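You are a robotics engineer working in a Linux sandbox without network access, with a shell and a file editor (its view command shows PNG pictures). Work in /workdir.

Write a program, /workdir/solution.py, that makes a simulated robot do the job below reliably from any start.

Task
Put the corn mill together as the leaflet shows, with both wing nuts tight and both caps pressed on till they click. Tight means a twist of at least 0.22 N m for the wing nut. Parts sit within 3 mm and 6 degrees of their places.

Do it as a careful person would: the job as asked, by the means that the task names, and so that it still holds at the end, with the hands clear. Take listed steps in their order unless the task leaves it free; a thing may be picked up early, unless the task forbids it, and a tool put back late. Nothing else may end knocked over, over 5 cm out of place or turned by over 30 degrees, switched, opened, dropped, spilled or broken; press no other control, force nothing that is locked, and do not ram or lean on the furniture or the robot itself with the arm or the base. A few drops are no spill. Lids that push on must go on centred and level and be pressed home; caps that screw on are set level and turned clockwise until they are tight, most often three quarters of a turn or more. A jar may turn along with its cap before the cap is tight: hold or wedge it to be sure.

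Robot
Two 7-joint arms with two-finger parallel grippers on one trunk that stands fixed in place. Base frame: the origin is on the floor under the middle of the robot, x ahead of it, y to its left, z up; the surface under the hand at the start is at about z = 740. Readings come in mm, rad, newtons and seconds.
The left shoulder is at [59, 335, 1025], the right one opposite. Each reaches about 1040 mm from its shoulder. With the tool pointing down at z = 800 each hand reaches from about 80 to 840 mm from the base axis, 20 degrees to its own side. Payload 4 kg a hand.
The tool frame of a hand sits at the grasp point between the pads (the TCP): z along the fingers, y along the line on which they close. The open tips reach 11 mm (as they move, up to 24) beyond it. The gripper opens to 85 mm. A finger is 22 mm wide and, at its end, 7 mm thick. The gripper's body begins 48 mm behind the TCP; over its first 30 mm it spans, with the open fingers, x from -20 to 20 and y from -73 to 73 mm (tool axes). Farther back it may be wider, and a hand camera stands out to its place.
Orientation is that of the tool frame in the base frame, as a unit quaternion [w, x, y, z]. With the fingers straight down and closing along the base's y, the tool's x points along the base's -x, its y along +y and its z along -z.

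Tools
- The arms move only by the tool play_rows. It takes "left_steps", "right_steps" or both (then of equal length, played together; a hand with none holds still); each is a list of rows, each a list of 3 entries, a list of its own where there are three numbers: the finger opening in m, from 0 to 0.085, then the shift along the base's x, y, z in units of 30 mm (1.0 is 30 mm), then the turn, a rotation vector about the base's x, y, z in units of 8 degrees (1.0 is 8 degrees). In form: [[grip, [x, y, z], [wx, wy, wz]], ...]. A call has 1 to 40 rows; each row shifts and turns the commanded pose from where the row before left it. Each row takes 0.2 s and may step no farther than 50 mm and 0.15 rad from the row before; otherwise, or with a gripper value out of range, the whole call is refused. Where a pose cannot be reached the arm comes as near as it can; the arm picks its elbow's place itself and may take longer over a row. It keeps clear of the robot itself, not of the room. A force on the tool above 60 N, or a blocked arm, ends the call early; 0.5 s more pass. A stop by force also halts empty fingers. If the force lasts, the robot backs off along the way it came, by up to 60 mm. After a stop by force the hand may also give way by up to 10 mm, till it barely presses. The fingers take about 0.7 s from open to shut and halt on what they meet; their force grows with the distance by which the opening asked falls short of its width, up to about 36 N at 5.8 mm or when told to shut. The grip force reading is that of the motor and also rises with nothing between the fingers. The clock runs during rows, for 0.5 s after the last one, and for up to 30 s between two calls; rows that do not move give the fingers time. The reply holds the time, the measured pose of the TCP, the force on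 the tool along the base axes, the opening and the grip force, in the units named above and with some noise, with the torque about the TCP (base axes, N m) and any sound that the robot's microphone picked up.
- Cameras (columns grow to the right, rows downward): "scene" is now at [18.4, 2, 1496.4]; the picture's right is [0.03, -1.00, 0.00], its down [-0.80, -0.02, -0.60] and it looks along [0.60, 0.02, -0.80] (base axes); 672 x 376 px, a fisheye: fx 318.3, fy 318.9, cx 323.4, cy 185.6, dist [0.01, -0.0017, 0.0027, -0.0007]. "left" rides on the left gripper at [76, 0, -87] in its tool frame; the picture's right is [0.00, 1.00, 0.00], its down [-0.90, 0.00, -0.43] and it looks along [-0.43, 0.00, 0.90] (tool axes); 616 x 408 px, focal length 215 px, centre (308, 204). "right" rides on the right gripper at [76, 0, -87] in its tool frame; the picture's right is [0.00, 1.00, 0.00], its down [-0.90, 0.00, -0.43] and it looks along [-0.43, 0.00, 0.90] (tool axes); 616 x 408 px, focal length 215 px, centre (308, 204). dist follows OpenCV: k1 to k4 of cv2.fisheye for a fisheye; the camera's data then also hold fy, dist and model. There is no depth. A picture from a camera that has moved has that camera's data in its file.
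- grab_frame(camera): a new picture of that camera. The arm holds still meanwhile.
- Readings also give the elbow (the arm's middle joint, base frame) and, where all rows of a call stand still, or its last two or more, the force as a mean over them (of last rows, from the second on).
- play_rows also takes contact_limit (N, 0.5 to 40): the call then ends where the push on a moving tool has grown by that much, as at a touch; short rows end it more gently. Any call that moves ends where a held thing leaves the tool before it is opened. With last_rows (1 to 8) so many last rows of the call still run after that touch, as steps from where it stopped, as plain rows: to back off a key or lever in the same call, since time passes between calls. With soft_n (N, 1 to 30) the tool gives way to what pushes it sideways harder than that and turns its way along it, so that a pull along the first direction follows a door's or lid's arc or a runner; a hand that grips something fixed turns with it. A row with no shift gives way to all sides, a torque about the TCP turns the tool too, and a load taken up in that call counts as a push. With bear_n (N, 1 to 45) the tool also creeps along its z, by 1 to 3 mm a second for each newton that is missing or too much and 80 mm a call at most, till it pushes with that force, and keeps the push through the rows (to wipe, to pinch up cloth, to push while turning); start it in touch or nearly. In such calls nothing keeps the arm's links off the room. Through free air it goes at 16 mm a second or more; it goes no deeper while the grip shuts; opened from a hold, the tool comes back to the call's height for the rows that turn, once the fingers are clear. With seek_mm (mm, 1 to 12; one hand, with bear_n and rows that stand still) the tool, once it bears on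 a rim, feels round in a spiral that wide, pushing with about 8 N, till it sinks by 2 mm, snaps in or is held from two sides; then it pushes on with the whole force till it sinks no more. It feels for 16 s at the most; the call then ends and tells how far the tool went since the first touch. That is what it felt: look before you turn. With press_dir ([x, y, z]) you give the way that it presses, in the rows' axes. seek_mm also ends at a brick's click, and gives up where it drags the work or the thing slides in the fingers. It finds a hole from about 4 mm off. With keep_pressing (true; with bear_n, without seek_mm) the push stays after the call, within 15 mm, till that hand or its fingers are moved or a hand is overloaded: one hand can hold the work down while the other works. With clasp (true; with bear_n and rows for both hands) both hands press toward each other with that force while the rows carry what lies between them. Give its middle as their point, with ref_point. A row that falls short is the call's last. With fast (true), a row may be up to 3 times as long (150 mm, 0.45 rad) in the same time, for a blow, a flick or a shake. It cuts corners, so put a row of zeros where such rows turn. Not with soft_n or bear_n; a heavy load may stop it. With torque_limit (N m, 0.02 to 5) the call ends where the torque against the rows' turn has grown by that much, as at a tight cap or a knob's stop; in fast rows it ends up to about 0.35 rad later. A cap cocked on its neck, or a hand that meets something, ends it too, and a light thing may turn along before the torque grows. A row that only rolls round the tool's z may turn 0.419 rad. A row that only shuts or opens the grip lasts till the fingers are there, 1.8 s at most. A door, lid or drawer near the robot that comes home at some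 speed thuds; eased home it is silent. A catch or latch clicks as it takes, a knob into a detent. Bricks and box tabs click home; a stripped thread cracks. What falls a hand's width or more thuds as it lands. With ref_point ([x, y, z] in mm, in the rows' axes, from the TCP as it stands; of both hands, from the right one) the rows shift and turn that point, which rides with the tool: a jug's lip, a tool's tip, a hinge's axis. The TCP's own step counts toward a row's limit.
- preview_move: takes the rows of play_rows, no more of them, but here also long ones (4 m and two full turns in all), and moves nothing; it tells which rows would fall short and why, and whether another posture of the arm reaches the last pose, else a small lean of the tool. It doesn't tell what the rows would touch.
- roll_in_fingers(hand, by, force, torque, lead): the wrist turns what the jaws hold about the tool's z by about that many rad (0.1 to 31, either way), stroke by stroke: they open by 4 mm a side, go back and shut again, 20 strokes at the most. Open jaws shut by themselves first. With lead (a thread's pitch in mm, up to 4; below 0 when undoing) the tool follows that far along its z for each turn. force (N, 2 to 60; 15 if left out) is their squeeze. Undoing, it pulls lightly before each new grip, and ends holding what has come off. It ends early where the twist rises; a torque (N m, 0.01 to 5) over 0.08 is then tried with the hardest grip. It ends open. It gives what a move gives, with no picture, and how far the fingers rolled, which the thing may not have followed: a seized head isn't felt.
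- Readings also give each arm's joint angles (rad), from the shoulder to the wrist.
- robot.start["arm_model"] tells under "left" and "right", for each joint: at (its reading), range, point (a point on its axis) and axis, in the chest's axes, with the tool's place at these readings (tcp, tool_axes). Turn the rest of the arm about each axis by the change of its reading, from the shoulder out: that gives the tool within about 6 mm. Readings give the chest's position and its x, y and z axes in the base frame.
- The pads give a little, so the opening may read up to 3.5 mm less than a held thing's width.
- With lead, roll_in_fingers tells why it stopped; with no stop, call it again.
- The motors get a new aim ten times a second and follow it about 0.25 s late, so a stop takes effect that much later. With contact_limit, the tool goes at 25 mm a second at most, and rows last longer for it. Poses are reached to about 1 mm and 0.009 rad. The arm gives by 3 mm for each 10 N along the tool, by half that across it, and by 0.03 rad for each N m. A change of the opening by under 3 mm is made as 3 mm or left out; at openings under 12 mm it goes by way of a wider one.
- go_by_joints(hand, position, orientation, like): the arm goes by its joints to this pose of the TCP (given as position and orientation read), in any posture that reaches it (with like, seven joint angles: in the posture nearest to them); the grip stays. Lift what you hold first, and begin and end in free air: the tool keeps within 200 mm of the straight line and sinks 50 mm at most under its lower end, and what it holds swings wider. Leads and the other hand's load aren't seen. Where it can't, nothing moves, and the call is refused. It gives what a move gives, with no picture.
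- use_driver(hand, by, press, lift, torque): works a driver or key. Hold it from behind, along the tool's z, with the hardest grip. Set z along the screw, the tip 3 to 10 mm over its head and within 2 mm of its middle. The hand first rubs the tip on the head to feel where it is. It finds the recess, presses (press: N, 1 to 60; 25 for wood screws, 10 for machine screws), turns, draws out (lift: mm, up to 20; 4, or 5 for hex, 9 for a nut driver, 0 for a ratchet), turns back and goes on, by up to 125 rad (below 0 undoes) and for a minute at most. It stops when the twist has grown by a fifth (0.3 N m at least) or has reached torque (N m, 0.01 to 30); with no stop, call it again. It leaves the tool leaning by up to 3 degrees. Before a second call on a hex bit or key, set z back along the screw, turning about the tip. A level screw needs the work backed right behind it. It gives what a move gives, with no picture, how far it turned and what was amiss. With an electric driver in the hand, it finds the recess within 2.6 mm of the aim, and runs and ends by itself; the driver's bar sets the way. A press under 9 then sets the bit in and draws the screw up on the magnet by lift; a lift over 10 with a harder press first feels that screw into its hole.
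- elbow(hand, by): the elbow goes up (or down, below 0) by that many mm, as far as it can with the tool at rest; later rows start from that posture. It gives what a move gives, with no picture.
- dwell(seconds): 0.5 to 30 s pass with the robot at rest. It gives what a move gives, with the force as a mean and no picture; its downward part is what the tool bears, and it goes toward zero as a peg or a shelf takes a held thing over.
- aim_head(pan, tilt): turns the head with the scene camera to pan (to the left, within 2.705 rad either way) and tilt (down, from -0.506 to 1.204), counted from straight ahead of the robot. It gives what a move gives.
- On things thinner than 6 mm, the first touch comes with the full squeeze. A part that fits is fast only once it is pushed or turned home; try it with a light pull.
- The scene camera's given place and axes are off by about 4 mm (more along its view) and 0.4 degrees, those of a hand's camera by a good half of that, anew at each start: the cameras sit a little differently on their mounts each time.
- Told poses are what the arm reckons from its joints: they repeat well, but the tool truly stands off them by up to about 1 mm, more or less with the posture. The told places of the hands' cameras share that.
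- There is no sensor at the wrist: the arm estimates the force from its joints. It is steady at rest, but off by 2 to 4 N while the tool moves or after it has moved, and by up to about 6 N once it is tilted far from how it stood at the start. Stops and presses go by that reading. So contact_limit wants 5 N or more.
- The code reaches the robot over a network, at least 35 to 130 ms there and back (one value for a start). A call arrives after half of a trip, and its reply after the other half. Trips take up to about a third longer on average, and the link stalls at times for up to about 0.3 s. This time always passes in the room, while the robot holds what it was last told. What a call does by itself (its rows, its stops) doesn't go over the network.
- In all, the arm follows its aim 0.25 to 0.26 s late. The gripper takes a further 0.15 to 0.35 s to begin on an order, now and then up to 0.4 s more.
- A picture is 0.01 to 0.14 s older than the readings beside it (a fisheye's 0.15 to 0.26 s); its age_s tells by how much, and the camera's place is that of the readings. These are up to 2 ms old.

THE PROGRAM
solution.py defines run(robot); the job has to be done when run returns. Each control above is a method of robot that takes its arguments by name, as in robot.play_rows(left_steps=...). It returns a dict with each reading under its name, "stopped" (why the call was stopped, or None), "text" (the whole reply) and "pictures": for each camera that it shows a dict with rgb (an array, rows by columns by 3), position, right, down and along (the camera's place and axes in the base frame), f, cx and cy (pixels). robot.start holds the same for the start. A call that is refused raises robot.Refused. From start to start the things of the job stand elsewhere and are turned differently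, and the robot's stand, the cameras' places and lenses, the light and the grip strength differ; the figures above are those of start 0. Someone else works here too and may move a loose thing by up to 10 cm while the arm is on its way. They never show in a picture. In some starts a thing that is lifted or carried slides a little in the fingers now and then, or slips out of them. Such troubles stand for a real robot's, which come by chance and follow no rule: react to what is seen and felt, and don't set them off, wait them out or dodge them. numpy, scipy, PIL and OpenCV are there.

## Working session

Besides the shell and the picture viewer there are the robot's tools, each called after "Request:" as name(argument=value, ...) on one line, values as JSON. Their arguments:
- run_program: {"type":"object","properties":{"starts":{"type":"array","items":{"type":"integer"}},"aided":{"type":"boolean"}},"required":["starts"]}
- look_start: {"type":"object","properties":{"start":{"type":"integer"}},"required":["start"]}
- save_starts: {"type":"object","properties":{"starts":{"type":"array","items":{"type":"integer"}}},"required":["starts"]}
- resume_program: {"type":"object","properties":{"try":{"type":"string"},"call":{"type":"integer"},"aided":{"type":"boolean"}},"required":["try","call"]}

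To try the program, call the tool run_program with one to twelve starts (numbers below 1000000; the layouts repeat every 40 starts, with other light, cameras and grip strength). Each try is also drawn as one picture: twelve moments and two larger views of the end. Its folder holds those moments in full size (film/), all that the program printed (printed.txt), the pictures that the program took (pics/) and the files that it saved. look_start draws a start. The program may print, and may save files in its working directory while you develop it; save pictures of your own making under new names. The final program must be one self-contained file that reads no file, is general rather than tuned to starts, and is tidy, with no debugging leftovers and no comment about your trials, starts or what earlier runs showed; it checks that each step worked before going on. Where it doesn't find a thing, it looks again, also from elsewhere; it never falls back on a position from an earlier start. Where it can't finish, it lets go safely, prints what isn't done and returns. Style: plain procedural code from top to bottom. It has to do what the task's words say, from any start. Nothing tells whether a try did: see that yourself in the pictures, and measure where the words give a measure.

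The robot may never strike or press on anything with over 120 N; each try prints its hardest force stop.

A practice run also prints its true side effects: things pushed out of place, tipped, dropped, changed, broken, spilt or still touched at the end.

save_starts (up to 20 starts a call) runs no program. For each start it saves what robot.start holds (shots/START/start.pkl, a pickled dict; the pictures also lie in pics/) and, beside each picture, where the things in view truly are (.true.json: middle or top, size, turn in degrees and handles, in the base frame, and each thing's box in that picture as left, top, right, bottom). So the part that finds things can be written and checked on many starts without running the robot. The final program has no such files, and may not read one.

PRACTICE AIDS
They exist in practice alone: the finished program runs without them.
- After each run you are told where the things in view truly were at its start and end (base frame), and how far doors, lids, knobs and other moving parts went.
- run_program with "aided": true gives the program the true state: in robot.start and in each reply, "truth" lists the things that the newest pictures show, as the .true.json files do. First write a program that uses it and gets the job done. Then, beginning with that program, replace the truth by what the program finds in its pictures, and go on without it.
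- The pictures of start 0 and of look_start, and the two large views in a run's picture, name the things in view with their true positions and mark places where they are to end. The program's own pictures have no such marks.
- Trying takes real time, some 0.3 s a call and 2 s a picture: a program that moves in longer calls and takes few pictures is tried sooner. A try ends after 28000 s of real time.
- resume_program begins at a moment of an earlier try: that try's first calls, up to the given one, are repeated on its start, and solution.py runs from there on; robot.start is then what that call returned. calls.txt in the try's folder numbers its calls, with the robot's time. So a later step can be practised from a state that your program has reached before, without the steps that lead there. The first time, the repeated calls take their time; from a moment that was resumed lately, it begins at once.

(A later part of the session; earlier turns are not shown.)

View /tmp/m.png

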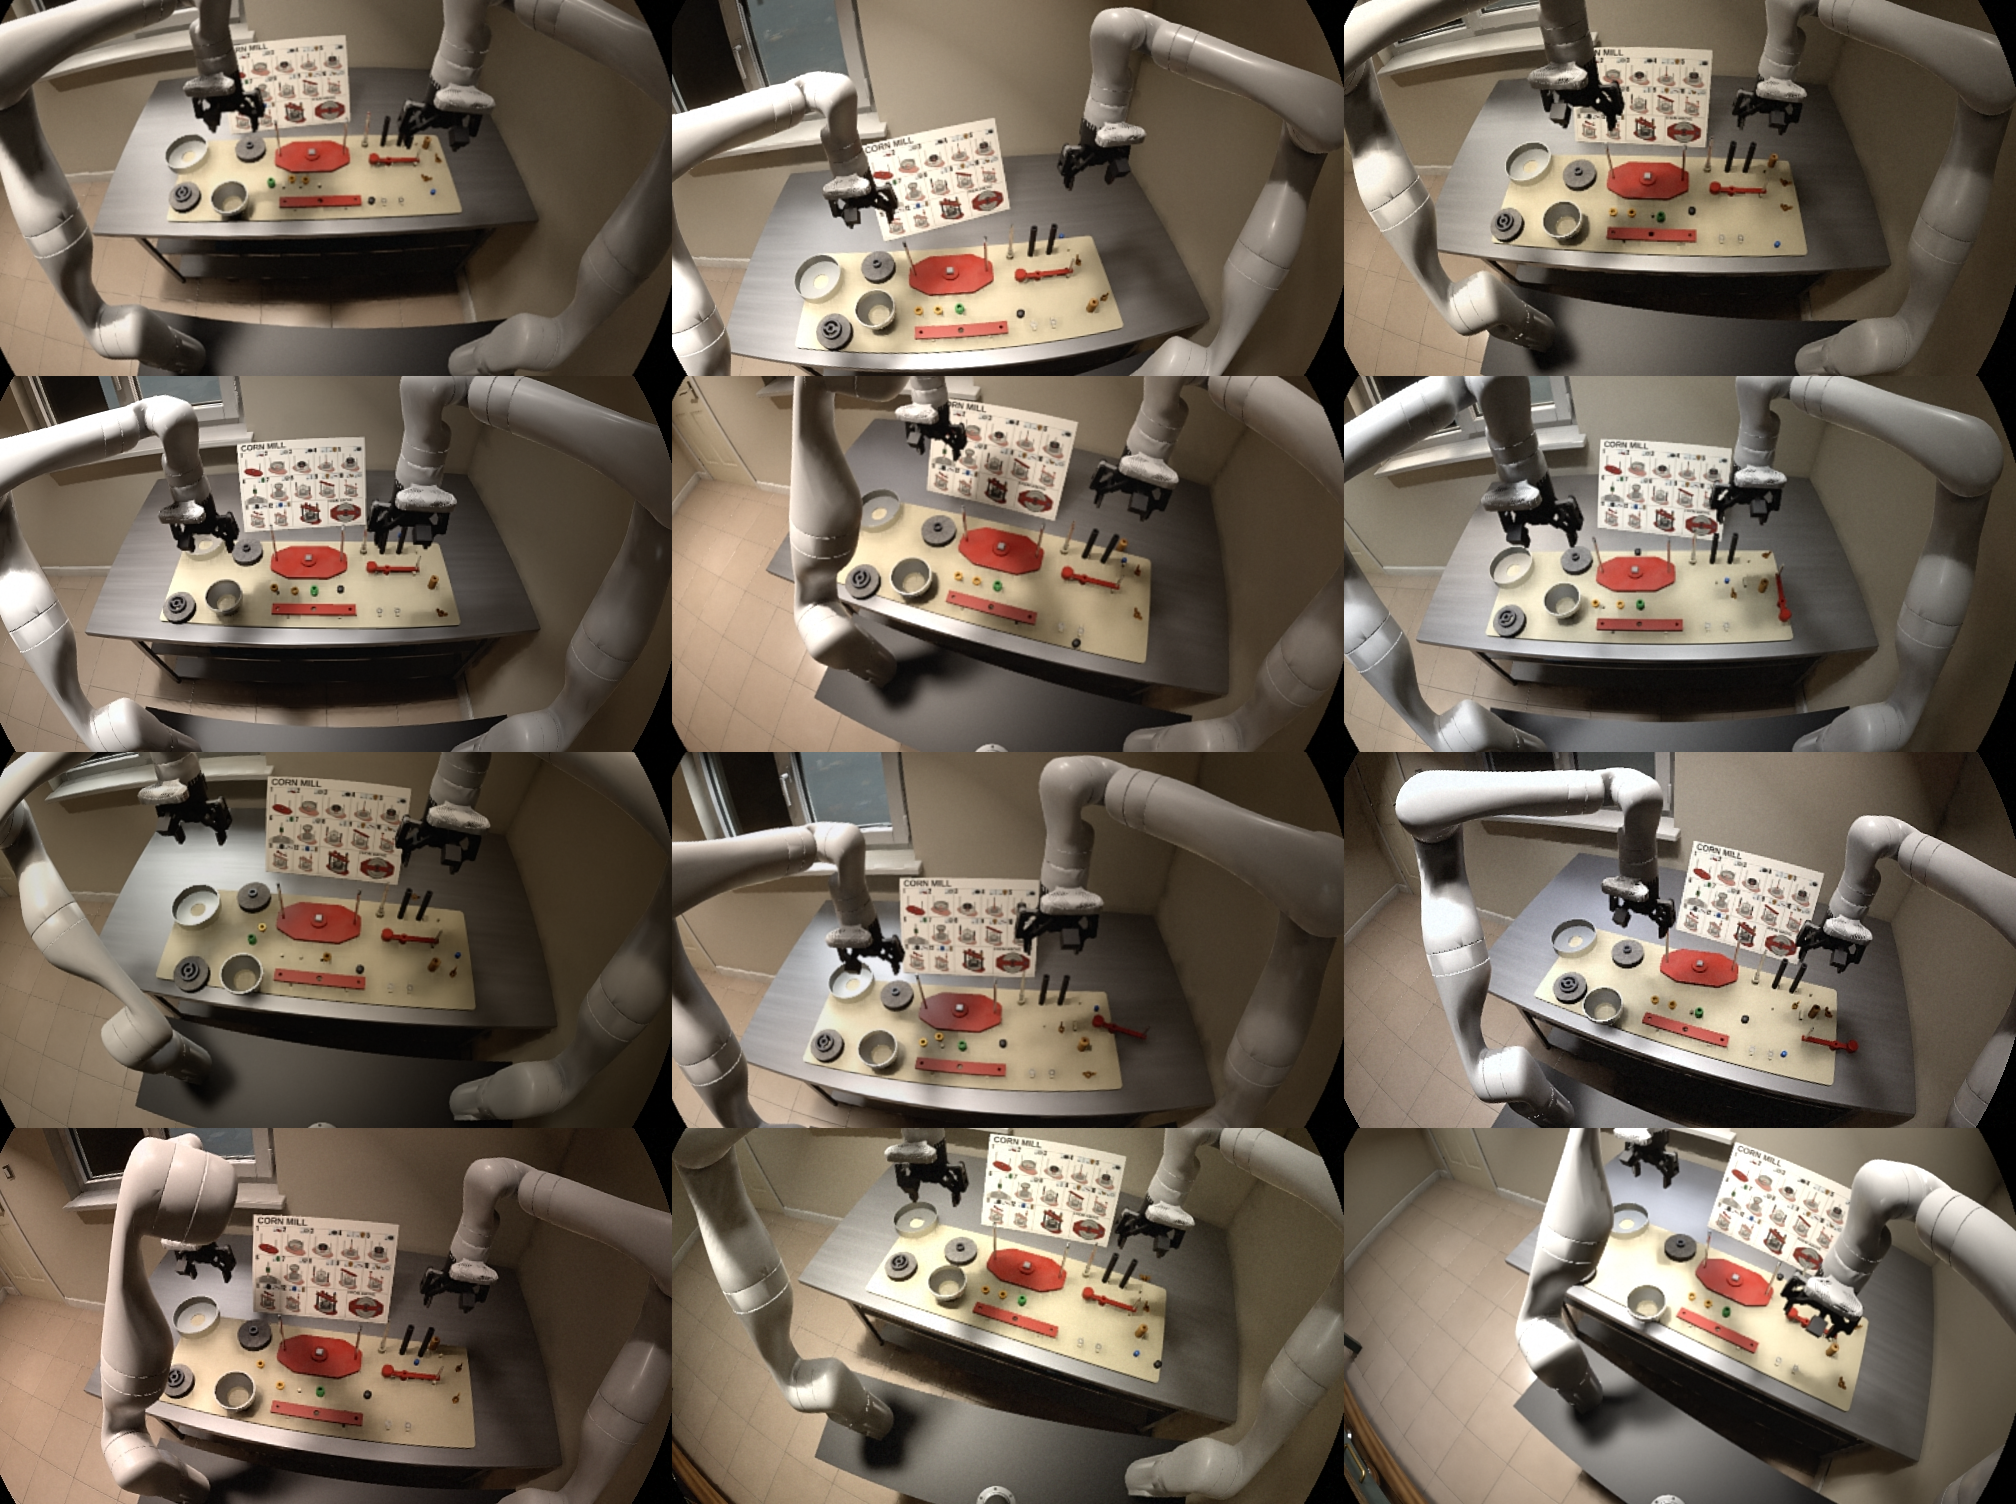

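```bash
mkdir -p /workdir/dev; cd /workdir; cat > dev/lib0.py <<'E'
import numpy as np, cv2, pickle
from scipy.spatial.transform import Rotation as Rot

def quat_R(q): return Rot.from_quat([q[1],q[2],q[3],q[0]]).as_matrix()
def R_quat(R):
    x,y,z,w=Rot.from_matrix(R).as_quat(); return [float(w),float(x),float(y),float(z)]
DOWN=np.diag([-1.,1,-1])
def rz(a): return Rot.from_euler('z',a,degrees=True).as_matrix()
def ry(a): return Rot.from_euler('y',a,degrees=True).as_matrix()
def rx(a): return Rot.from_euler('x',a,degrees=True).as_matrix()
def down(yaw=0,pitch=0): return rz(yaw)@ry(pitch)@DOWN
def rays(p,uv):
    uv=np.asarray(uv,float).reshape(-1,2)
    x=(uv[:,0]-p['cx'])/p['f']; y=(uv[:,1]-p['cy'])/p.get('fy',p['f'])
    if p.get('model')=='fisheye':
        k=p['dist']; td=np.hypot(x,y)+1e-12; t=td.copy()
        for _ in range(8): t=td/(1+k[0]*t**2+k[1]*t**4+k[2]*t**6+k[3]*t**8)
        s=np.tan(t)/td; x=x*s;y=y*s
    d=np.outer(x,p['right'])+np.outer(y,p['down'])+np.array(p['along'])
    return d/np.linalg.norm(d,axis=1,keepdims=True)
def onz(p,uv,z):
    d=rays(p,uv);o=np.array(p['position']); return o+d*((z-o[2])/d[:,2])[:,None]
def proj(p,P):
    P=np.asarray(P,float)-np.array(p['position'])
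    x=P@np.array(p['right']);y=P@np.array(p['down']);z=P@np.array(p['along'])
    if p.get('model')=='fisheye':
        k=p['dist'];r=np.hypot(x,y)+1e-9;t=np.arctan2(r,z);s=t*(1+k[0]*t**2+k[1]*t**4+k[2]*t**6+k[3]*t**8)/r
    else: s=1/np.maximum(z,1e-3)
    return np.stack([p['cx']+p['f']*x*s,p['cy']+p.get('fy',p['f'])*y*s],-1)
S={}
def init(robot):
    S['r']=robot;S['last']=robot.start;S['grip']={h:min(85,robot.start[h+'_finger_gap']) for h in('left','right')};S['n']=0
def pose(h): return np.array(S['last'][h+'_position']),quat_R(S['last'][h+'_orientation'])
def rows(h,dp,dw,step=45,turn=.14,n=None):
    n=n or max(1,int(np.ceil(np.linalg.norm(dp)/step)),int(np.ceil(np.linalg.norm(dw)/turn)))
    return [[S['grip'][h]/1000,list(map(float,np.array(dp)/n/30)),list(map(float,np.degrees(dw)/n/8))]]*n
def play(h,rs,**k):
    for i in range(0,len(rs),40):
        r=S['r'].play_rows(**{h+'_steps':rs[i:i+40]},**k);S['last']=r
        if r['stopped']: print('STOP',r['stopped']);break
    return r
def move(h,p=None,R=None,step=45,**k):
    p0,R0=pose(h)
    dp=np.zeros(3) if p is None else np.array(p,float)-p0
    dw=np.zeros(3) if R is None else Rot.from_matrix(R@R0.T).as_rotvec()
    return play(h,rows(h,dp,dw,step),**k)
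def grip(h,g,n=1):
    S['grip'][h]=g; return play(h,rows(h,np.zeros(3),np.zeros(3),n=n))
def snap(c,name=None):
    r=S['r'].grab_frame(camera=c);p=r['pictures'][c]
    if name: pickle.dump(dict(p,truth=r.get('truth'),tcp=pose(c) if c!='scene' else None),open(name+'.pkl','wb'))
    return p
CAM=np.array([76,0,-87.]);ALONG=np.array([-.4329,0,.9014])
def view(h,target,dist,R):
    return move(h,np.array(target)-R@(CAM+ALONG*dist),R)
E
python3 - <<'E'
import sys;sys.path.insert(0,'/workdir/dev')
from lib0 import *
d=pickle.load(open('/workdir/shots/1/start.pkl','rb'))
p=d['pictures']['scene'];print({k:v for k,v in p.items() if k!='rgb'})
print(onz(p,[(338,212),(212,241)],740))
for z in (880,920,960,1000): print(onz(p,[(325,118),(190,142)],z))
print(d['arm_model'])
for s in range(8):
    d=pickle.load(open(f'/workdir/shots/{s}/start.pkl','rb'))
    for h in ('left','right'):
        p=d['pictures'][h];R=quat_R(d[h+'_orientation']);print(s,h,(R.T@(np.array(p['position'])-d[h+'_position'])).round(1),(R.T@p['along']).round(3),(R.T@p['right']).round(3),p['f'],p['cx'],p['cy'],p['rgb'].shape)
E
```

```text
{'position': array([  26.5,  -17.4, 1512.1]), 'right': array([-0.2069, -0.9784,  0.    ]), 'down': array([-0.6571,  0.1389, -0.7409]), 'along': array([ 0.7248, -0.1533, -0.6717]), 'f': 318.3, 'cx': 323.4, 'cy': 185.6, 'fy': 318.9, 'dist': array([ 0.01  , -0.0017,  0.0027, -0.0007]), 'model': 'fisheye', 'age_s': 0.239}
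[[ 722.26859326 -214.08199267  740.        ]
 [ 677.79243827  204.98500686  740.        ]]
[[1093.85251433 -249.56378246  880.        ]
 [1050.99474266  279.09354437  880.        ]]
[[1026.30924496 -234.87219679  920.        ]
 [ 986.16356135  260.33109891  920.        ]]
[[ 958.76597558 -220.18061113  960.        ]
 [ 921.33238004  241.56865346  960.        ]]
[[ 891.2227062  -205.48902547 1000.        ]
 [ 856.50119873  222.806208   1000.        ]]
{'left': {'at': [-0.07575, 0.56147, -0.71279, 1.39365, 0.36809, 1.32191, 2.48954], 'range': [[-3.05433, 3.05433], [-2.19911, 2.19911], [-3.05433, 3.05433], [0.03491, 2.53073], [-3.05433, 3.05433], [-2.04204, 2.04204], [-3.05433, 3.05433]], 'point': [[60.0, 330.0, -128.4], [59.6, 335.4, 0.0], [170.8, 350.2, 178.1], [279.4, 353.6, 358.4], [436.9, 226.1, 309.0], [518.4, 163.8, 282.8], [518.2, 163.9, 115.4]], 'axis': [[0.0, 0.0, -1.0], [-0.0757, 0.9971, 0.0], [0.5309, 0.0403, 0.8465], [0.4947, 0.7962, -0.3482], [0.7708, -0.5871, -0.2474], [0.6061, 0.7954, 0.0005], [-0.0006, 0.0011, -1.0]], 'slides': [False, False, False, False, False, False, False], 'tcp': [518.1, 164.0, -26.7], 'tool_axes': [[-1.0, -0.001, 0.0006], [-0.001, 1.0, 0.0011], [-0.0006, 0.0011, -1.0]]}, 'right': {'at': [-0.795, 0.48433, -1.36572, 1.47637, 0.47316, 1.5591, 2.59024], 'range': [[-3.05433, 3.05433], [-2.19911, 2.19911], [-3.05433, 3.05433], [0.03491, 2.53073], [-3.05433, 3.05433], [-2.04204, 2.04204], [-3.05433, 3.05433]], 'point': [[60.0, -330.0, -128.4], [56.2, -333.8, 0.0], [120.2, -408.2, 186.2], [185.9, -473.2, 375.3], [360.6, -359.3, 375.9], [450.7, -303.8, 374.7], [450.7, -303.5, 207.3]], 'axis': [[0.0, 0.0, 1.0], [0.7138, 0.7003, 0.0], [-0.3261, 0.3324, -0.885], [-0.4615, 0.761, 0.4559], [-0.8521, -0.5232, 0.0109], [-0.5233, 0.8522, 0.0003], [-0.0005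, -0.0007, 1.0]], 'slides': [False, False, False, False, False, False, False], 'tcp': [450.8, -303.4, 65.2], 'tool_axes': [[-1.0, 0.0007, -0.0005], [0.0007, 1.0, 0.0007], [0.0005, 0.0007, -1.0]]}}
0 left [ 74.9  -0.7 -85.6] [-0.431 -0.003  0.902] [-0.003  1.     0.002] 215.3 308.0 204.0 (408, 616, 3)
0 right [ 74.4  -0.6 -87. ] [-0.432 -0.001  0.902] [-0.003  1.     0.   ] 215.3 308.0 204.0 (408, 616, 3)
1 left [ 75.   -0.7 -85.6] [-0.43  -0.001  0.903] [0.    1.    0.001] 215.3 308.0 204.0 (408, 616, 3)
1 right [ 74.6  -0.9 -87.4] [-0.431  0.     0.902] [ 0.001  1.    -0.   ] 215.3 308.0 204.0 (408, 616, 3)
2 left [ 75.3  -0.8 -85.5] [-0.432  0.001  0.902] [ 0.001  1.    -0.   ] 215.3 308.0 204.0 (408, 616, 3)
2 right [ 74.6  -0.6 -87.1] [-0.431 -0.002  0.902] [0.    1.    0.002] 215.3 308.0 204.0 (408, 616, 3)
3 left [ 75.3  -0.6 -85.6] [-0.43   0.     0.903] [ 0.  1. -0.] 215.3 308.0 204.0 (408, 616, 3)
3 right [ 74.4  -0.6 -87.1] [-0.43   0.001  0.903] [-0.     1.    -0.001] 215.3 308.0 204.0 (408, 616, 3)
4 left [ 75.2  -1.  -85.5] [-0.43  -0.     0.903] [0.002 1.    0.001] 215.3 308.0 204.0 (408, 616, 3)
4 right [ 74.6  -1.  -87.1] [-0.43  -0.001  0.903] [0.    1.    0.001] 215.3 308.0 204.0 (408, 616, 3)
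5 left [ 75.1  -0.9 -85.6] [-0.43   0.002  0.903] [ 0.001  1.    -0.002] 215.3 308.0 204.0 (408, 616, 3)
5 right [ 74.7  -0.9 -87.1] [-0.431  0.002  0.902] [ 0.001  1.    -0.001] 215.3 308.0 204.0 (408, 616, 3)
6 left [ 75.2  -0.9 -85.3] [-0.43  -0.002  0.903] [-0.001  1.     0.002] 215.3 308.0 204.0 (408, 616, 3)
6 right [ 74.5  -0.8 -86.9] [-0.43  -0.001  0.903] [-0.002  1.     0.   ] 215.3 308.0 204.0 (408, 616, 3)
7 left [ 74.9  -0.8 -85.4] [-0.43   0.001  0.903] [ 0.001  1.    -0.   ] 215.3 308.0 204.0 (408, 616, 3)
7 right [ 74.5  -0.7 -87.5] [-0.43   0.     0.903] [-0.  1. -0.] 215.3 308.0 204.0 (408, 616, 3)
```

```bash
cd /workdir; cat dev/lib0.py > solution.py; cat >> solution.py <<'E'
def run(robot):
    init(robot)
    print(robot.start.get('truth'))
    R=down(6,-45)
    move('left',[500,164,1100],R)
    n=rz(6)@np.array([-np.cos(.44),0,np.sin(.44)]);u=rz(6)@np.array([np.sin(.44),0,np.cos(.44)]);l=rz(6)@np.array([0,1,0.])
    c=np.array([700,-4,740])+u*148
    def cam(p,name):
        r=move('left',p-R@CAM,R);print(r['text']);snap('left',name)
    cam(c+n*260+u*40,'far')
    k=0
    for v in (100,10,-70):
        for w in (140,0,-140):
            cam(c+n*175+u*v+l*w,'near%d'%k);k+=1
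    move('left',[600,0,1100],R)
E
```

```text
(no output)
```

Request:
run_program(starts=[1], aided=true)

```text
start 1: the program ran to its end; ended at 26 s after 22 calls; force stops 0; side effects: none; picture: runs/003_start1/film.png
truly, at the start (base frame, mm): corn mill base middle [504.0, 4.0, 832.0], turned -96.0 degrees; masa pan middle [536.0, 395.0, 768.0], turned 77.0 degrees; furrowed bed stone middle [559.0, 210.0, 769.0], turned -60.0 degrees; bronze bush middle [403.0, 100.0, 760.0], turned -96.0 degrees; bronze bush middle [398.0, 50.0, 760.0], turned -96.0 degrees; steel spindle middle [536.0, -170.0, 822.0], turned -96.0 degrees; runner stone middle [366.0, 332.0, 769.0], turned 81.0 degrees; feed worm middle [392.0, -4.0, 765.0], turned -96.0 degrees; corn hopper middle [404.0, 206.0, 780.0], turned -96.0 degrees; spacer tube middle [530.0, -230.0, 811.0], turned -96.0 degrees; spacer tube middle [525.0, -284.0, 811.0], turned -96.0 degrees; bridge bar middle [333.0, 2.0, 762.0], turned -96.0 degrees; washer middle [314.0, -177.0, 758.0], turned -96.0 degrees; washer middle [309.0, -227.0, 758.0], turned -96.0 degrees; crank arm middle [448.0, -244.0, 788.0], turned -96.0 degrees; wooden crank grip middle [320.0, -336.0, 772.0], turned 177.0 degrees
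truly, at the end (base frame, mm): corn mill base middle [504.0, 4.0, 832.0], turned -96.0 degrees; masa pan middle [536.0, 395.0, 768.0], turned 77.0 degrees; furrowed bed stone middle [559.0, 210.0, 769.0], turned -60.0 degrees; bronze bush middle [403.0, 100.0, 760.0], turned -96.0 degrees; bronze bush middle [398.0, 50.0, 760.0], turned -96.0 degrees; steel spindle middle [536.0, -170.0, 822.0], turned -96.0 degrees; runner stone middle [366.0, 332.0, 769.0], turned 81.0 degrees; feed worm middle [392.0, -4.0, 765.0], turned -96.0 degrees; corn hopper middle [404.0, 206.0, 780.0], turned -96.0 degrees; spacer tube middle [530.0, -230.0, 811.0], turned -96.0 degrees; spacer tube middle [525.0, -284.0, 811.0], turned -96.0 degrees; bridge bar middle [333.0, 2.0, 762.0], turned -96.0 degrees; washer middle [314.0, -177.0, 758.0], turned -96.0 degrees; washer middle [309.0, -227.0, 758.0], turned -96.0 degrees; crank arm middle [448.0, -244.0, 788.0], turned -96.0 degrees; wooden crank grip middle [320.0, -336.0, 772.0], turned 177.0 degrees
[[1.0, 0.0, 0.0], [0.0, 1.0, 0.0], [0.0, 0.0, 1.0]]
head pan, tilt: [-0.208, 0.737]
t: 20.4
left_position: [675.4, 134.4, 877.9]
left_orientation: [0.384, -0.048, 0.922, 0.017]
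left_force: [0.3, 1.5, 1.3]
left_torque: [-0.11, 0.2, -0.06]
left_finger_gap: 85.2
left_gripper_force: 0.1
left_joint angles: [0.25, 0.73, -0.375, 1.813, 1.773, 0.63, 1.03]
left_elbow: [331.0, 267.0, 1340.0]
right_position: [450.9, -303.2, 1089.9]
right_orientation: [0.0, 0.0, 1.0, 0.0]
right_force: [0.0, -2.3, -1.2]
right_torque: [0.38, -0.08, -0.06]
right_finger_gap: 85.2
right_gripper_force: 0.2
right_joint angles: [-0.794, 0.485, -1.365, 1.477, 0.473, 1.559, 2.59]
right_elbow: [186.1, -473.0, 1400.0]
left joints allow a turn about the tool's z of: [2.094, -4.189]
chest position: [0.0, 0.0, 1024.7]
chest axes: [[1.0, 0.0001, 0.0], [-0.0001, 1.0, 0.0], [0.0, 0.0, 1.0]]
head pan, tilt: [-0.208, 0.737]
t: 21.9
left_position: [690.4, -5.4, 876.5]
left_orientation: [0.383, -0.049, 0.922, 0.02]
left_force: [-3.6, 3.0, -1.5]
left_torque: [-0.22, -0.5, -0.24]
left_finger_gap: 85.2
left_gripper_force: 0.0
left_joint angles: [0.473, 0.894, -0.435, 1.454, 1.491, 0.834, 1.272]
left_elbow: [353.0, 186.9, 1290.9]
right_position: [450.8, -303.4, 1090.0]
right_orientation: [0.0, 0.001, 1.0, 0.0]
right_force: [-0.1, -2.2, -1.2]
right_torque: [0.39, -0.08, -0.06]
right_finger_gap: 85.2
right_gripper_force: 0.1
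right_joint angles: [-0.794, 0.483, -1.365, 1.477, 0.473, 1.559, 2.59]
right_elbow: [186.1, -473.0, 1400.0]
left joints allow a turn about the tool's z of: [1.745, -4.363]
chest position: [0.0, 0.0, 1024.7]
chest axes: [[1.0, 0.0, 0.0], [0.0, 1.0, 0.0], [0.0, 0.0, 1.0]]
head pan, tilt: [-0.208, 0.737]
t: 23.4
left_position: [705.0, -143.5, 877.4]
left_orientation: [0.38, -0.049, 0.924, 0.021]
left_force: [-2.9, 2.9, -2.0]
left_torque: [-0.22, -0.48, -0.2]
left_finger_gap: 85.2
left_gripper_force: 0.1
left_joint angles: [0.688, 1.122, -0.469, 0.908, 1.311, 1.044, 1.56]
left_elbow: [356.0, 95.0, 1210.1]
right_position: [450.8, -303.3, 1089.9]
right_orientation: [0.0, 0.001, 1.0, 0.0]
right_force: [0.3, -2.4, -1.2]
right_torque: [0.39, -0.02, -0.05]
right_finger_gap: 85.2
right_gripper_force: 0.3
right_joint angles: [-0.794, 0.483, -1.365, 1.477, 0.473, 1.559, 2.59]
right_elbow: [186.1, -473.0, 1400.0]
left joints allow a turn about the tool's z of: [1.396, -4.712]
chest position: [0.0, 0.0, 1024.7]
chest axes: [[1.0, 0.0, 0.0], [0.0, 1.0, 0.0], [0.0, 0.0, 1.0]]
head pan, tilt: [-0.208, 0.737]
```

```bash
cd /workdir; ls runs/003_start1 runs/003_start1/pics; head -c 600 runs/003_start1/calls.txt; python3 - <<'E'
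import sys;sys.path.insert(0,'/workdir/dev')
from lib0 import *
ims=[pickle.load(open(f'runs/003_start1/{n}.pkl','rb'))['rgb'] for n in ('far','near0','near4','near8')]
cv2.imwrite('/tmp/m.png',np.vstack([np.hstack(ims[:2]),np.hstack(ims[2:])])[::-1,::-1,::-1])
E
```

```text
runs/003_start1:
calls.txt
far.pkl
film
film.png
near0.pkl
near1.pkl
near2.pkl
near3.pkl
near4.pkl
near5.pkl
near6.pkl
near7.pkl
near8.pkl
pics
printed.txt
solution.py

runs/003_start1/pics:
000_left.json
000_left.png
000_right.json
000_right.png
000_scene.json
000_scene.png
003_left.json
003_left.png
006_left.json
006_left.png
008_left.json
008_left.png
010_left.json
010_left.png
013_left.json
013_left.png
016_left.json
016_left.png
018_left.json
018_left.png
020_left.json
020_left.png
023_left.json
023_left.png
025_left.json
025_left.png
1 1.8 s play_rows
2 3.7 s play_rows
3 3.9 s grab_frame
4 6.0 s play_rows
5 6.2 s grab_frame
6 8.4 s play_rows
7 8.5 s grab_frame
8 11.0 s play_rows
9 11.1 s grab_frame
10 13.9 s play_rows
11 14.0 s grab_frame
12 16.4 s play_rows
13 16.5 s grab_frame
14 17.9 s play_rows
15 18.1 s grab_frame
16 20.4 s play_rows
17 20.5 s grab_frame
18 21.9 s play_rows
19 22.0 s grab_frame
20 23.4 s play_rows
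21 23.6 s grab_frame
22 26.3 s play_rows
```

View /tmp/m.png

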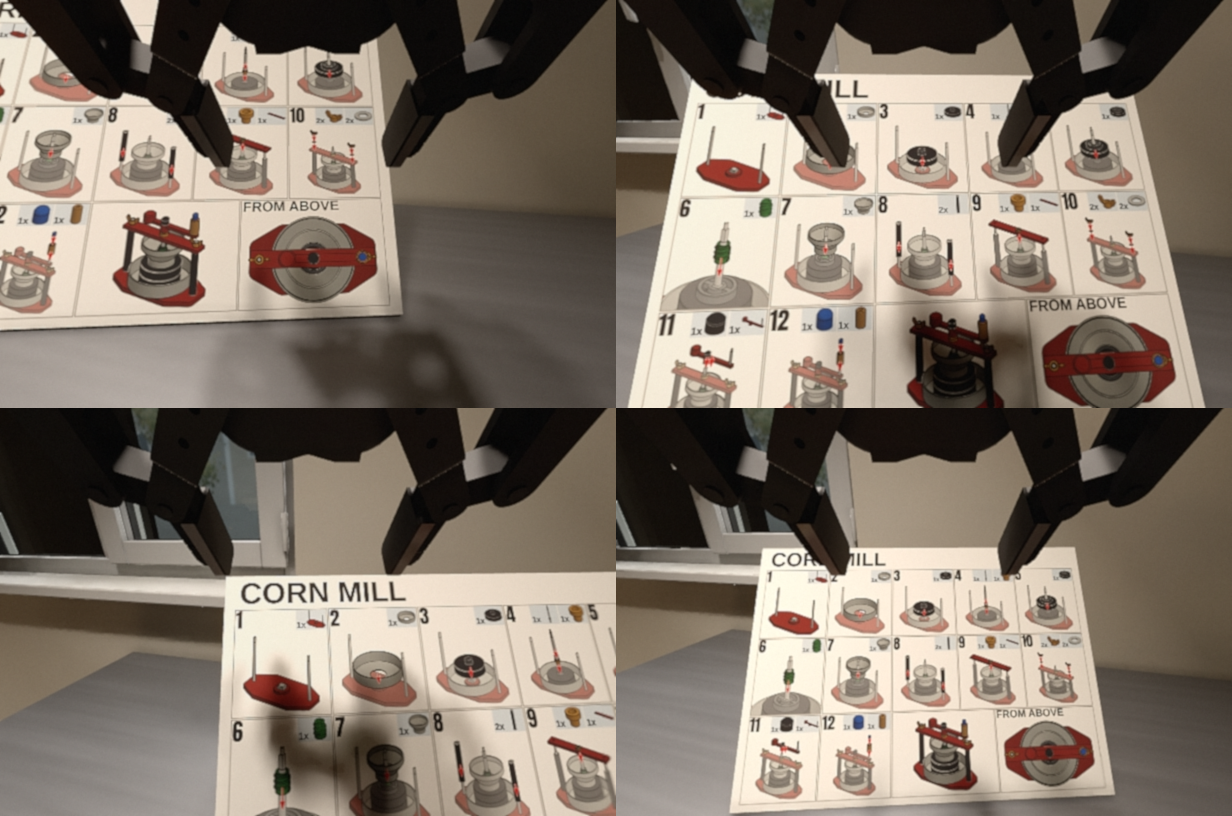

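```bash
cd /workdir; python3 - <<'E'
import sys;sys.path.insert(0,'/workdir/dev')
from lib0 import *
a,b=[pickle.load(open(f'runs/003_start1/{n}.pkl','rb')) for n in ('far','near4')]
s=cv2.SIFT_create()
up=lambda p:cv2.resize(p['rgb'],None,fx=2,fy=2)
ka,da=s.detectAndCompute(up(a),None);kb,db=s.detectAndCompute(up(b),None)
P=[]
for m,n in cv2.BFMatcher().knnMatch(da,db,k=2):
    if m.distance<.6*n.distance:
        d1=rays(a,np.array(ka[m.queryIdx].pt)/2)[0];d2=rays(b,np.array(kb[m.trainIdx].pt)/2)[0]
        t,res,_,_=np.linalg.lstsq(np.c_[d1,-d2],b['position']-a['position'],rcond=None)
        if res[0]<4 and 150<t[0]<450:P.append(a['position']+d1*t[0])
P=np.array(P)
for it in range(4):
    c=P.mean(0);n=np.linalg.svd(P-c)[2][2];r=(P-c)@n;P=P[abs(r)<2*r.std()]
print(len(P),c,n,r.std())
for uv in [(763,548),(1074,547),(1114,795),(730,812)]:
    d=rays(a,(1231-uv[0],815-uv[1]))[0];print(a['position']+d*((c-a['position'])@n)/(d@n))
E
```

```text
180 [765.73614122   5.0274852  864.68880992] [ 0.86177299  0.12462028 -0.49174902] 1.0476664397654982
[ 814.19699488  217.37955513 1003.42955936]
[ 873.57343475 -192.66676039 1003.56972641]
[ 728.73809787 -217.62161159  743.42673665]
[667.87094182 198.20210738 742.13826569]
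```

```bash
cd /workdir; cat dev/lib0.py > solution.py; cat >> solution.py <<'E'
def run(robot):
    init(robot)
    R=down(8,-60)
    move('right',[450,-400,1100])
    move('left',[560,164,1120],R)
    n=np.array([-.862,-.125,.492]);BL=np.array([668,198,742.]);ex=np.array([61,-416,1.]);ey=np.array([145,22,261.])
    k=0
    for v in (.72,.45,.2):
        for w in (.2,.5,.7,.85)[::(1 if k!=4 else -1)]:
            move('left',BL+ex*w+ey*v+n*112-R@CAM,R);snap('left','leaf%d'%k);k+=1
    move('left',[620,0,1120],R)
    move('left',[520,100,1050],down())
    def looks(h,name,x,y,top,safe=0):
        move(h,[x,y,1000],down())
        z=max(top+25,safe)
        move(h,[x,y,z],down());snap(h,name+'_a')
        move(h,[x+55,y,z],down());snap(h,name+'_b')
        move(h,[x,y,1000],down())
    looks('left','base',504,4,790)
    move('left',[420,4,960],down(0,-30));snap('left','base_c')
    move('left',[420,4,880],down(0,-50));snap('left','base_d')
    move('left',[420,4,1000],down(0,0))
    looks('left','post',515,104,915)
    looks('left','pan',536,395,786)
    looks('left','bed',559,210,788)
    looks('left','runner',366,332,788,830)
    looks('left','hopper',404,206,810)
    looks('left','bush',398,50,770)
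    looks('left','worm',392,-4,780)
    looks('left','bar',333,2,780)
    for nm,y in (('s1',330),('s2',206),('s3',40)):
        move('left',[330,y,1000],down(0,-45));move('left',[330,y,850],down(0,-45));snap('left',nm);move('left',[330,y,1000],down(0,-45))
    move('left',[450,400,1050],down())
    looks('right','spindle',536,-170,894)
    looks('right','tube',530,-230,872,915)
    looks('right','washer',314,-177,765)
    looks('right','hub',455,-178,790,910)
    move('right',[455,-178,820],down());snap('right','hub_c')
    move('right',[441,-320,850],down());snap('right','pin_c')
    looks('right','grip',320,-336,794)
    looks('right','cap',360,-150,770)
    for nm,x,y in (('s4',300,-170),('s5',280,-340),('s6',420,-190),('s7',420,-330)):
        move('right',[x,y,1000],down(0,-45));move('right',[x,y,830 if nm=='s4' else 860],down(0,-45));snap('right',nm);move('right',[x,y,1000],down(0,-45))
    move('right',[490,-170,930],down(0,-50));snap('right','s8');move('right',[450,-170,1000],down(0,-45))
E
cat > dev/mont.py <<'E'
import sys,pickle,cv2,numpy as np
# mont.py dir cols x0,y0,x1,y1 scale names...
d,cols,box,sc=sys.argv[1],int(sys.argv[2]),list(map(int,sys.argv[3].split(','))),float(sys.argv[4])
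ims=[]
for n in sys.argv[5:]:
    im=cv2.imread(f'{d}/{n}')[:,:,::-1] if n.endswith('.png') else pickle.load(open(f'{d}/{n}.pkl','rb'))['rgb']
    im=cv2.resize(im[box[1]:box[3],box[0]:box[2]],None,fx=sc,fy=sc,interpolation=cv2.INTER_CUBIC)
    if 'scene' not in n: im=im[::-1,::-1]
    im=im[:,:,::-1].copy();cv2.putText(im,n,(4,14),0,.5,(0,255,255),1);ims.append(im)
while len(ims)%cols: ims.append(ims[0]*0)
cv2.imwrite('/tmp/m.png',np.vstack([np.hstack(ims[i:i+cols]) for i in range(0,len(ims),cols)]))
E
```

```text
(no output)
```

Request:
run_program(starts=[1], aided=true)

```text
start 1: the program ran to its end; ended at 185 s after 159 calls; force stops 0; side effects: none; picture: runs/004_start1/film.png
truly, at the start (base frame, mm): corn mill base middle [504.0, 4.0, 832.0], turned -96.0 degrees; masa pan middle [536.0, 395.0, 768.0], turned 77.0 degrees; furrowed bed stone middle [559.0, 210.0, 769.0], turned -60.0 degrees; bronze bush middle [403.0, 100.0, 760.0], turned -96.0 degrees; bronze bush middle [398.0, 50.0, 760.0], turned -96.0 degrees; steel spindle middle [536.0, -170.0, 822.0], turned -96.0 degrees; runner stone middle [366.0, 332.0, 769.0], turned 81.0 degrees; feed worm middle [392.0, -4.0, 765.0], turned -96.0 degrees; corn hopper middle [404.0, 206.0, 780.0], turned -96.0 degrees; spacer tube middle [530.0, -230.0, 811.0], turned -96.0 degrees; spacer tube middle [525.0, -284.0, 811.0], turned -96.0 degrees; bridge bar middle [333.0, 2.0, 762.0], turned -96.0 degrees; washer middle [314.0, -177.0, 758.0], turned -96.0 degrees; washer middle [309.0, -227.0, 758.0], turned -96.0 degrees; crank arm middle [448.0, -244.0, 788.0], turned -96.0 degrees; wooden crank grip middle [320.0, -336.0, 772.0], turned 177.0 degrees
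truly, at the end (base frame, mm): corn mill base middle [504.0, 4.0, 832.0], turned -96.0 degrees; masa pan middle [536.0, 395.0, 768.0], turned 77.0 degrees; furrowed bed stone middle [559.0, 210.0, 769.0], turned -60.0 degrees; bronze bush middle [403.0, 100.0, 760.0], turned -96.0 degrees; bronze bush middle [398.0, 50.0, 760.0], turned -96.0 degrees; steel spindle middle [536.0, -170.0, 822.0], turned -96.0 degrees; runner stone middle [366.0, 332.0, 769.0], turned 81.0 degrees; feed worm middle [392.0, -4.0, 765.0], turned -96.0 degrees; corn hopper middle [404.0, 206.0, 780.0], turned -96.0 degrees; spacer tube middle [530.0, -230.0, 811.0], turned -96.0 degrees; spacer tube middle [525.0, -284.0, 811.0], turned -96.0 degrees; bridge bar middle [333.0, 2.0, 762.0], turned -96.0 degrees; crank arm middle [448.0, -244.0, 788.0], turned -96.0 degrees; wooden crank grip middle [320.0, -336.0, 772.0], turned 177.0 degrees; wing nut middle [340.0, -384.0, 760.0], turned -64.0 degrees; wing nut middle [470.0, -356.0, 760.0], turned 174.0 degrees
```

```bash
cd /workdir; python3 dev/mont.py runs/004_start1 2 0,0,616,270 1.25 leaf0 leaf2 leaf7 leaf5 leaf8 leaf10
```

```text
(no output)
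```

View /tmp/m.png

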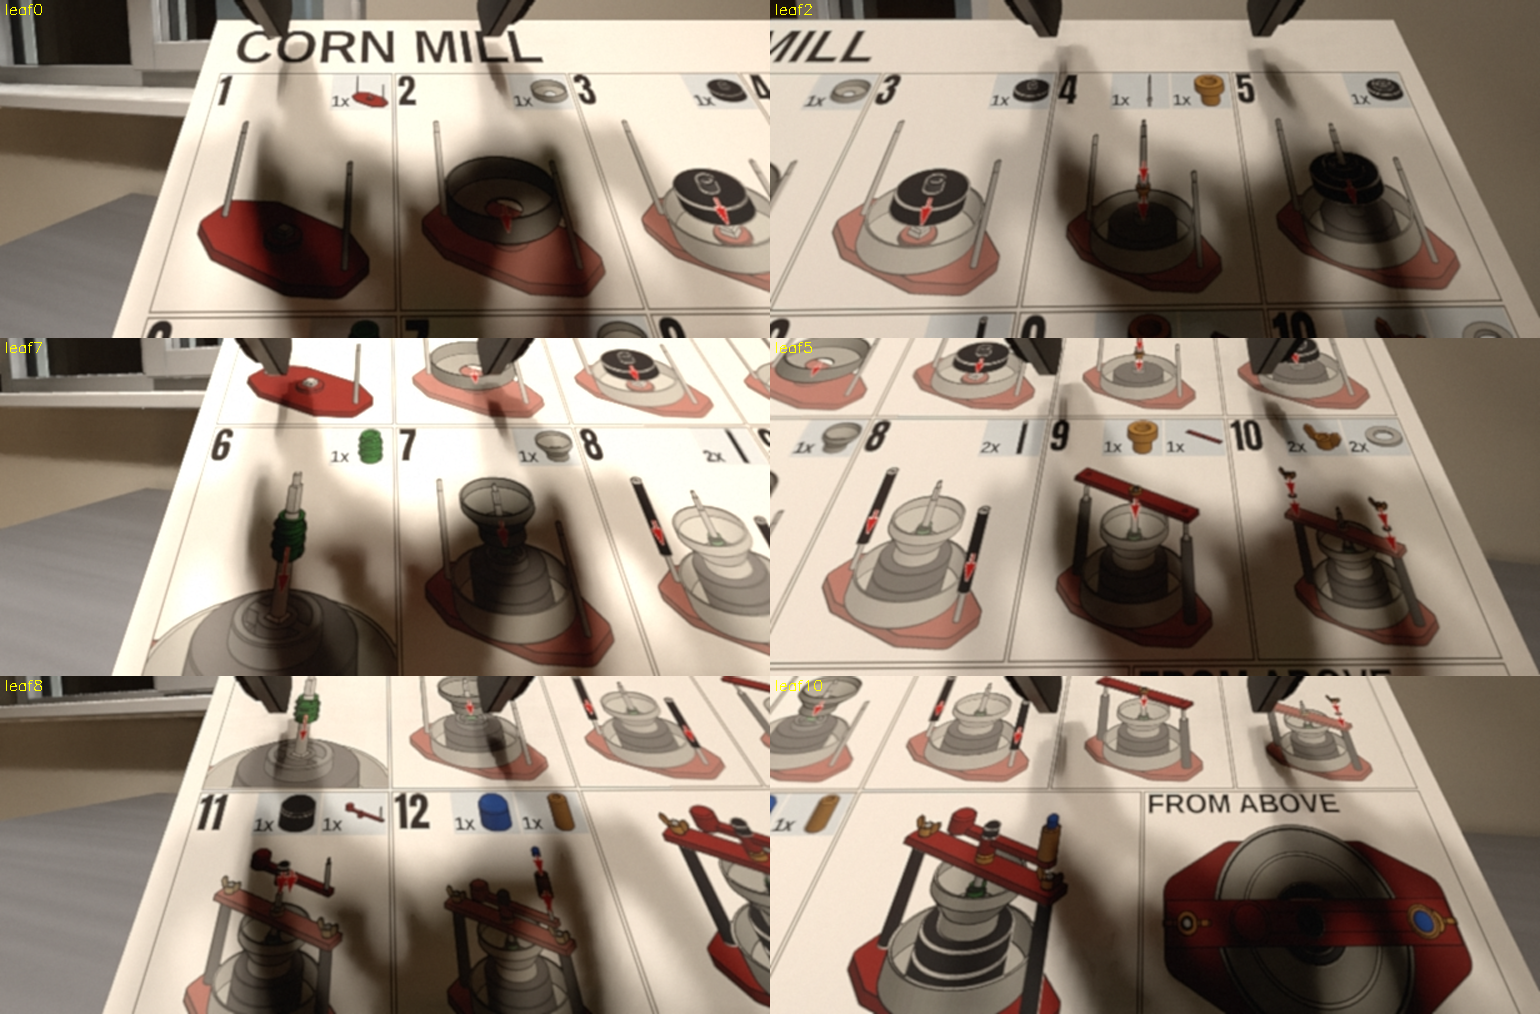

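```bash
cd /workdir; python3 dev/mont.py runs/004_start1 4 168,40,448,300 1.4 base_b base_d post_a pan_b bed_b runner_b hopper_b bush_b worm_b bar_b spindle_a tube_a; cp /tmp/m.png /tmp/m1.png;  python3 dev/mont.py runs/004_start1 3 58,0,558,290 1.05 s1 s2 s3 s4 s5 s6 s7 s8 hub_c
```

```text
(no output)
```

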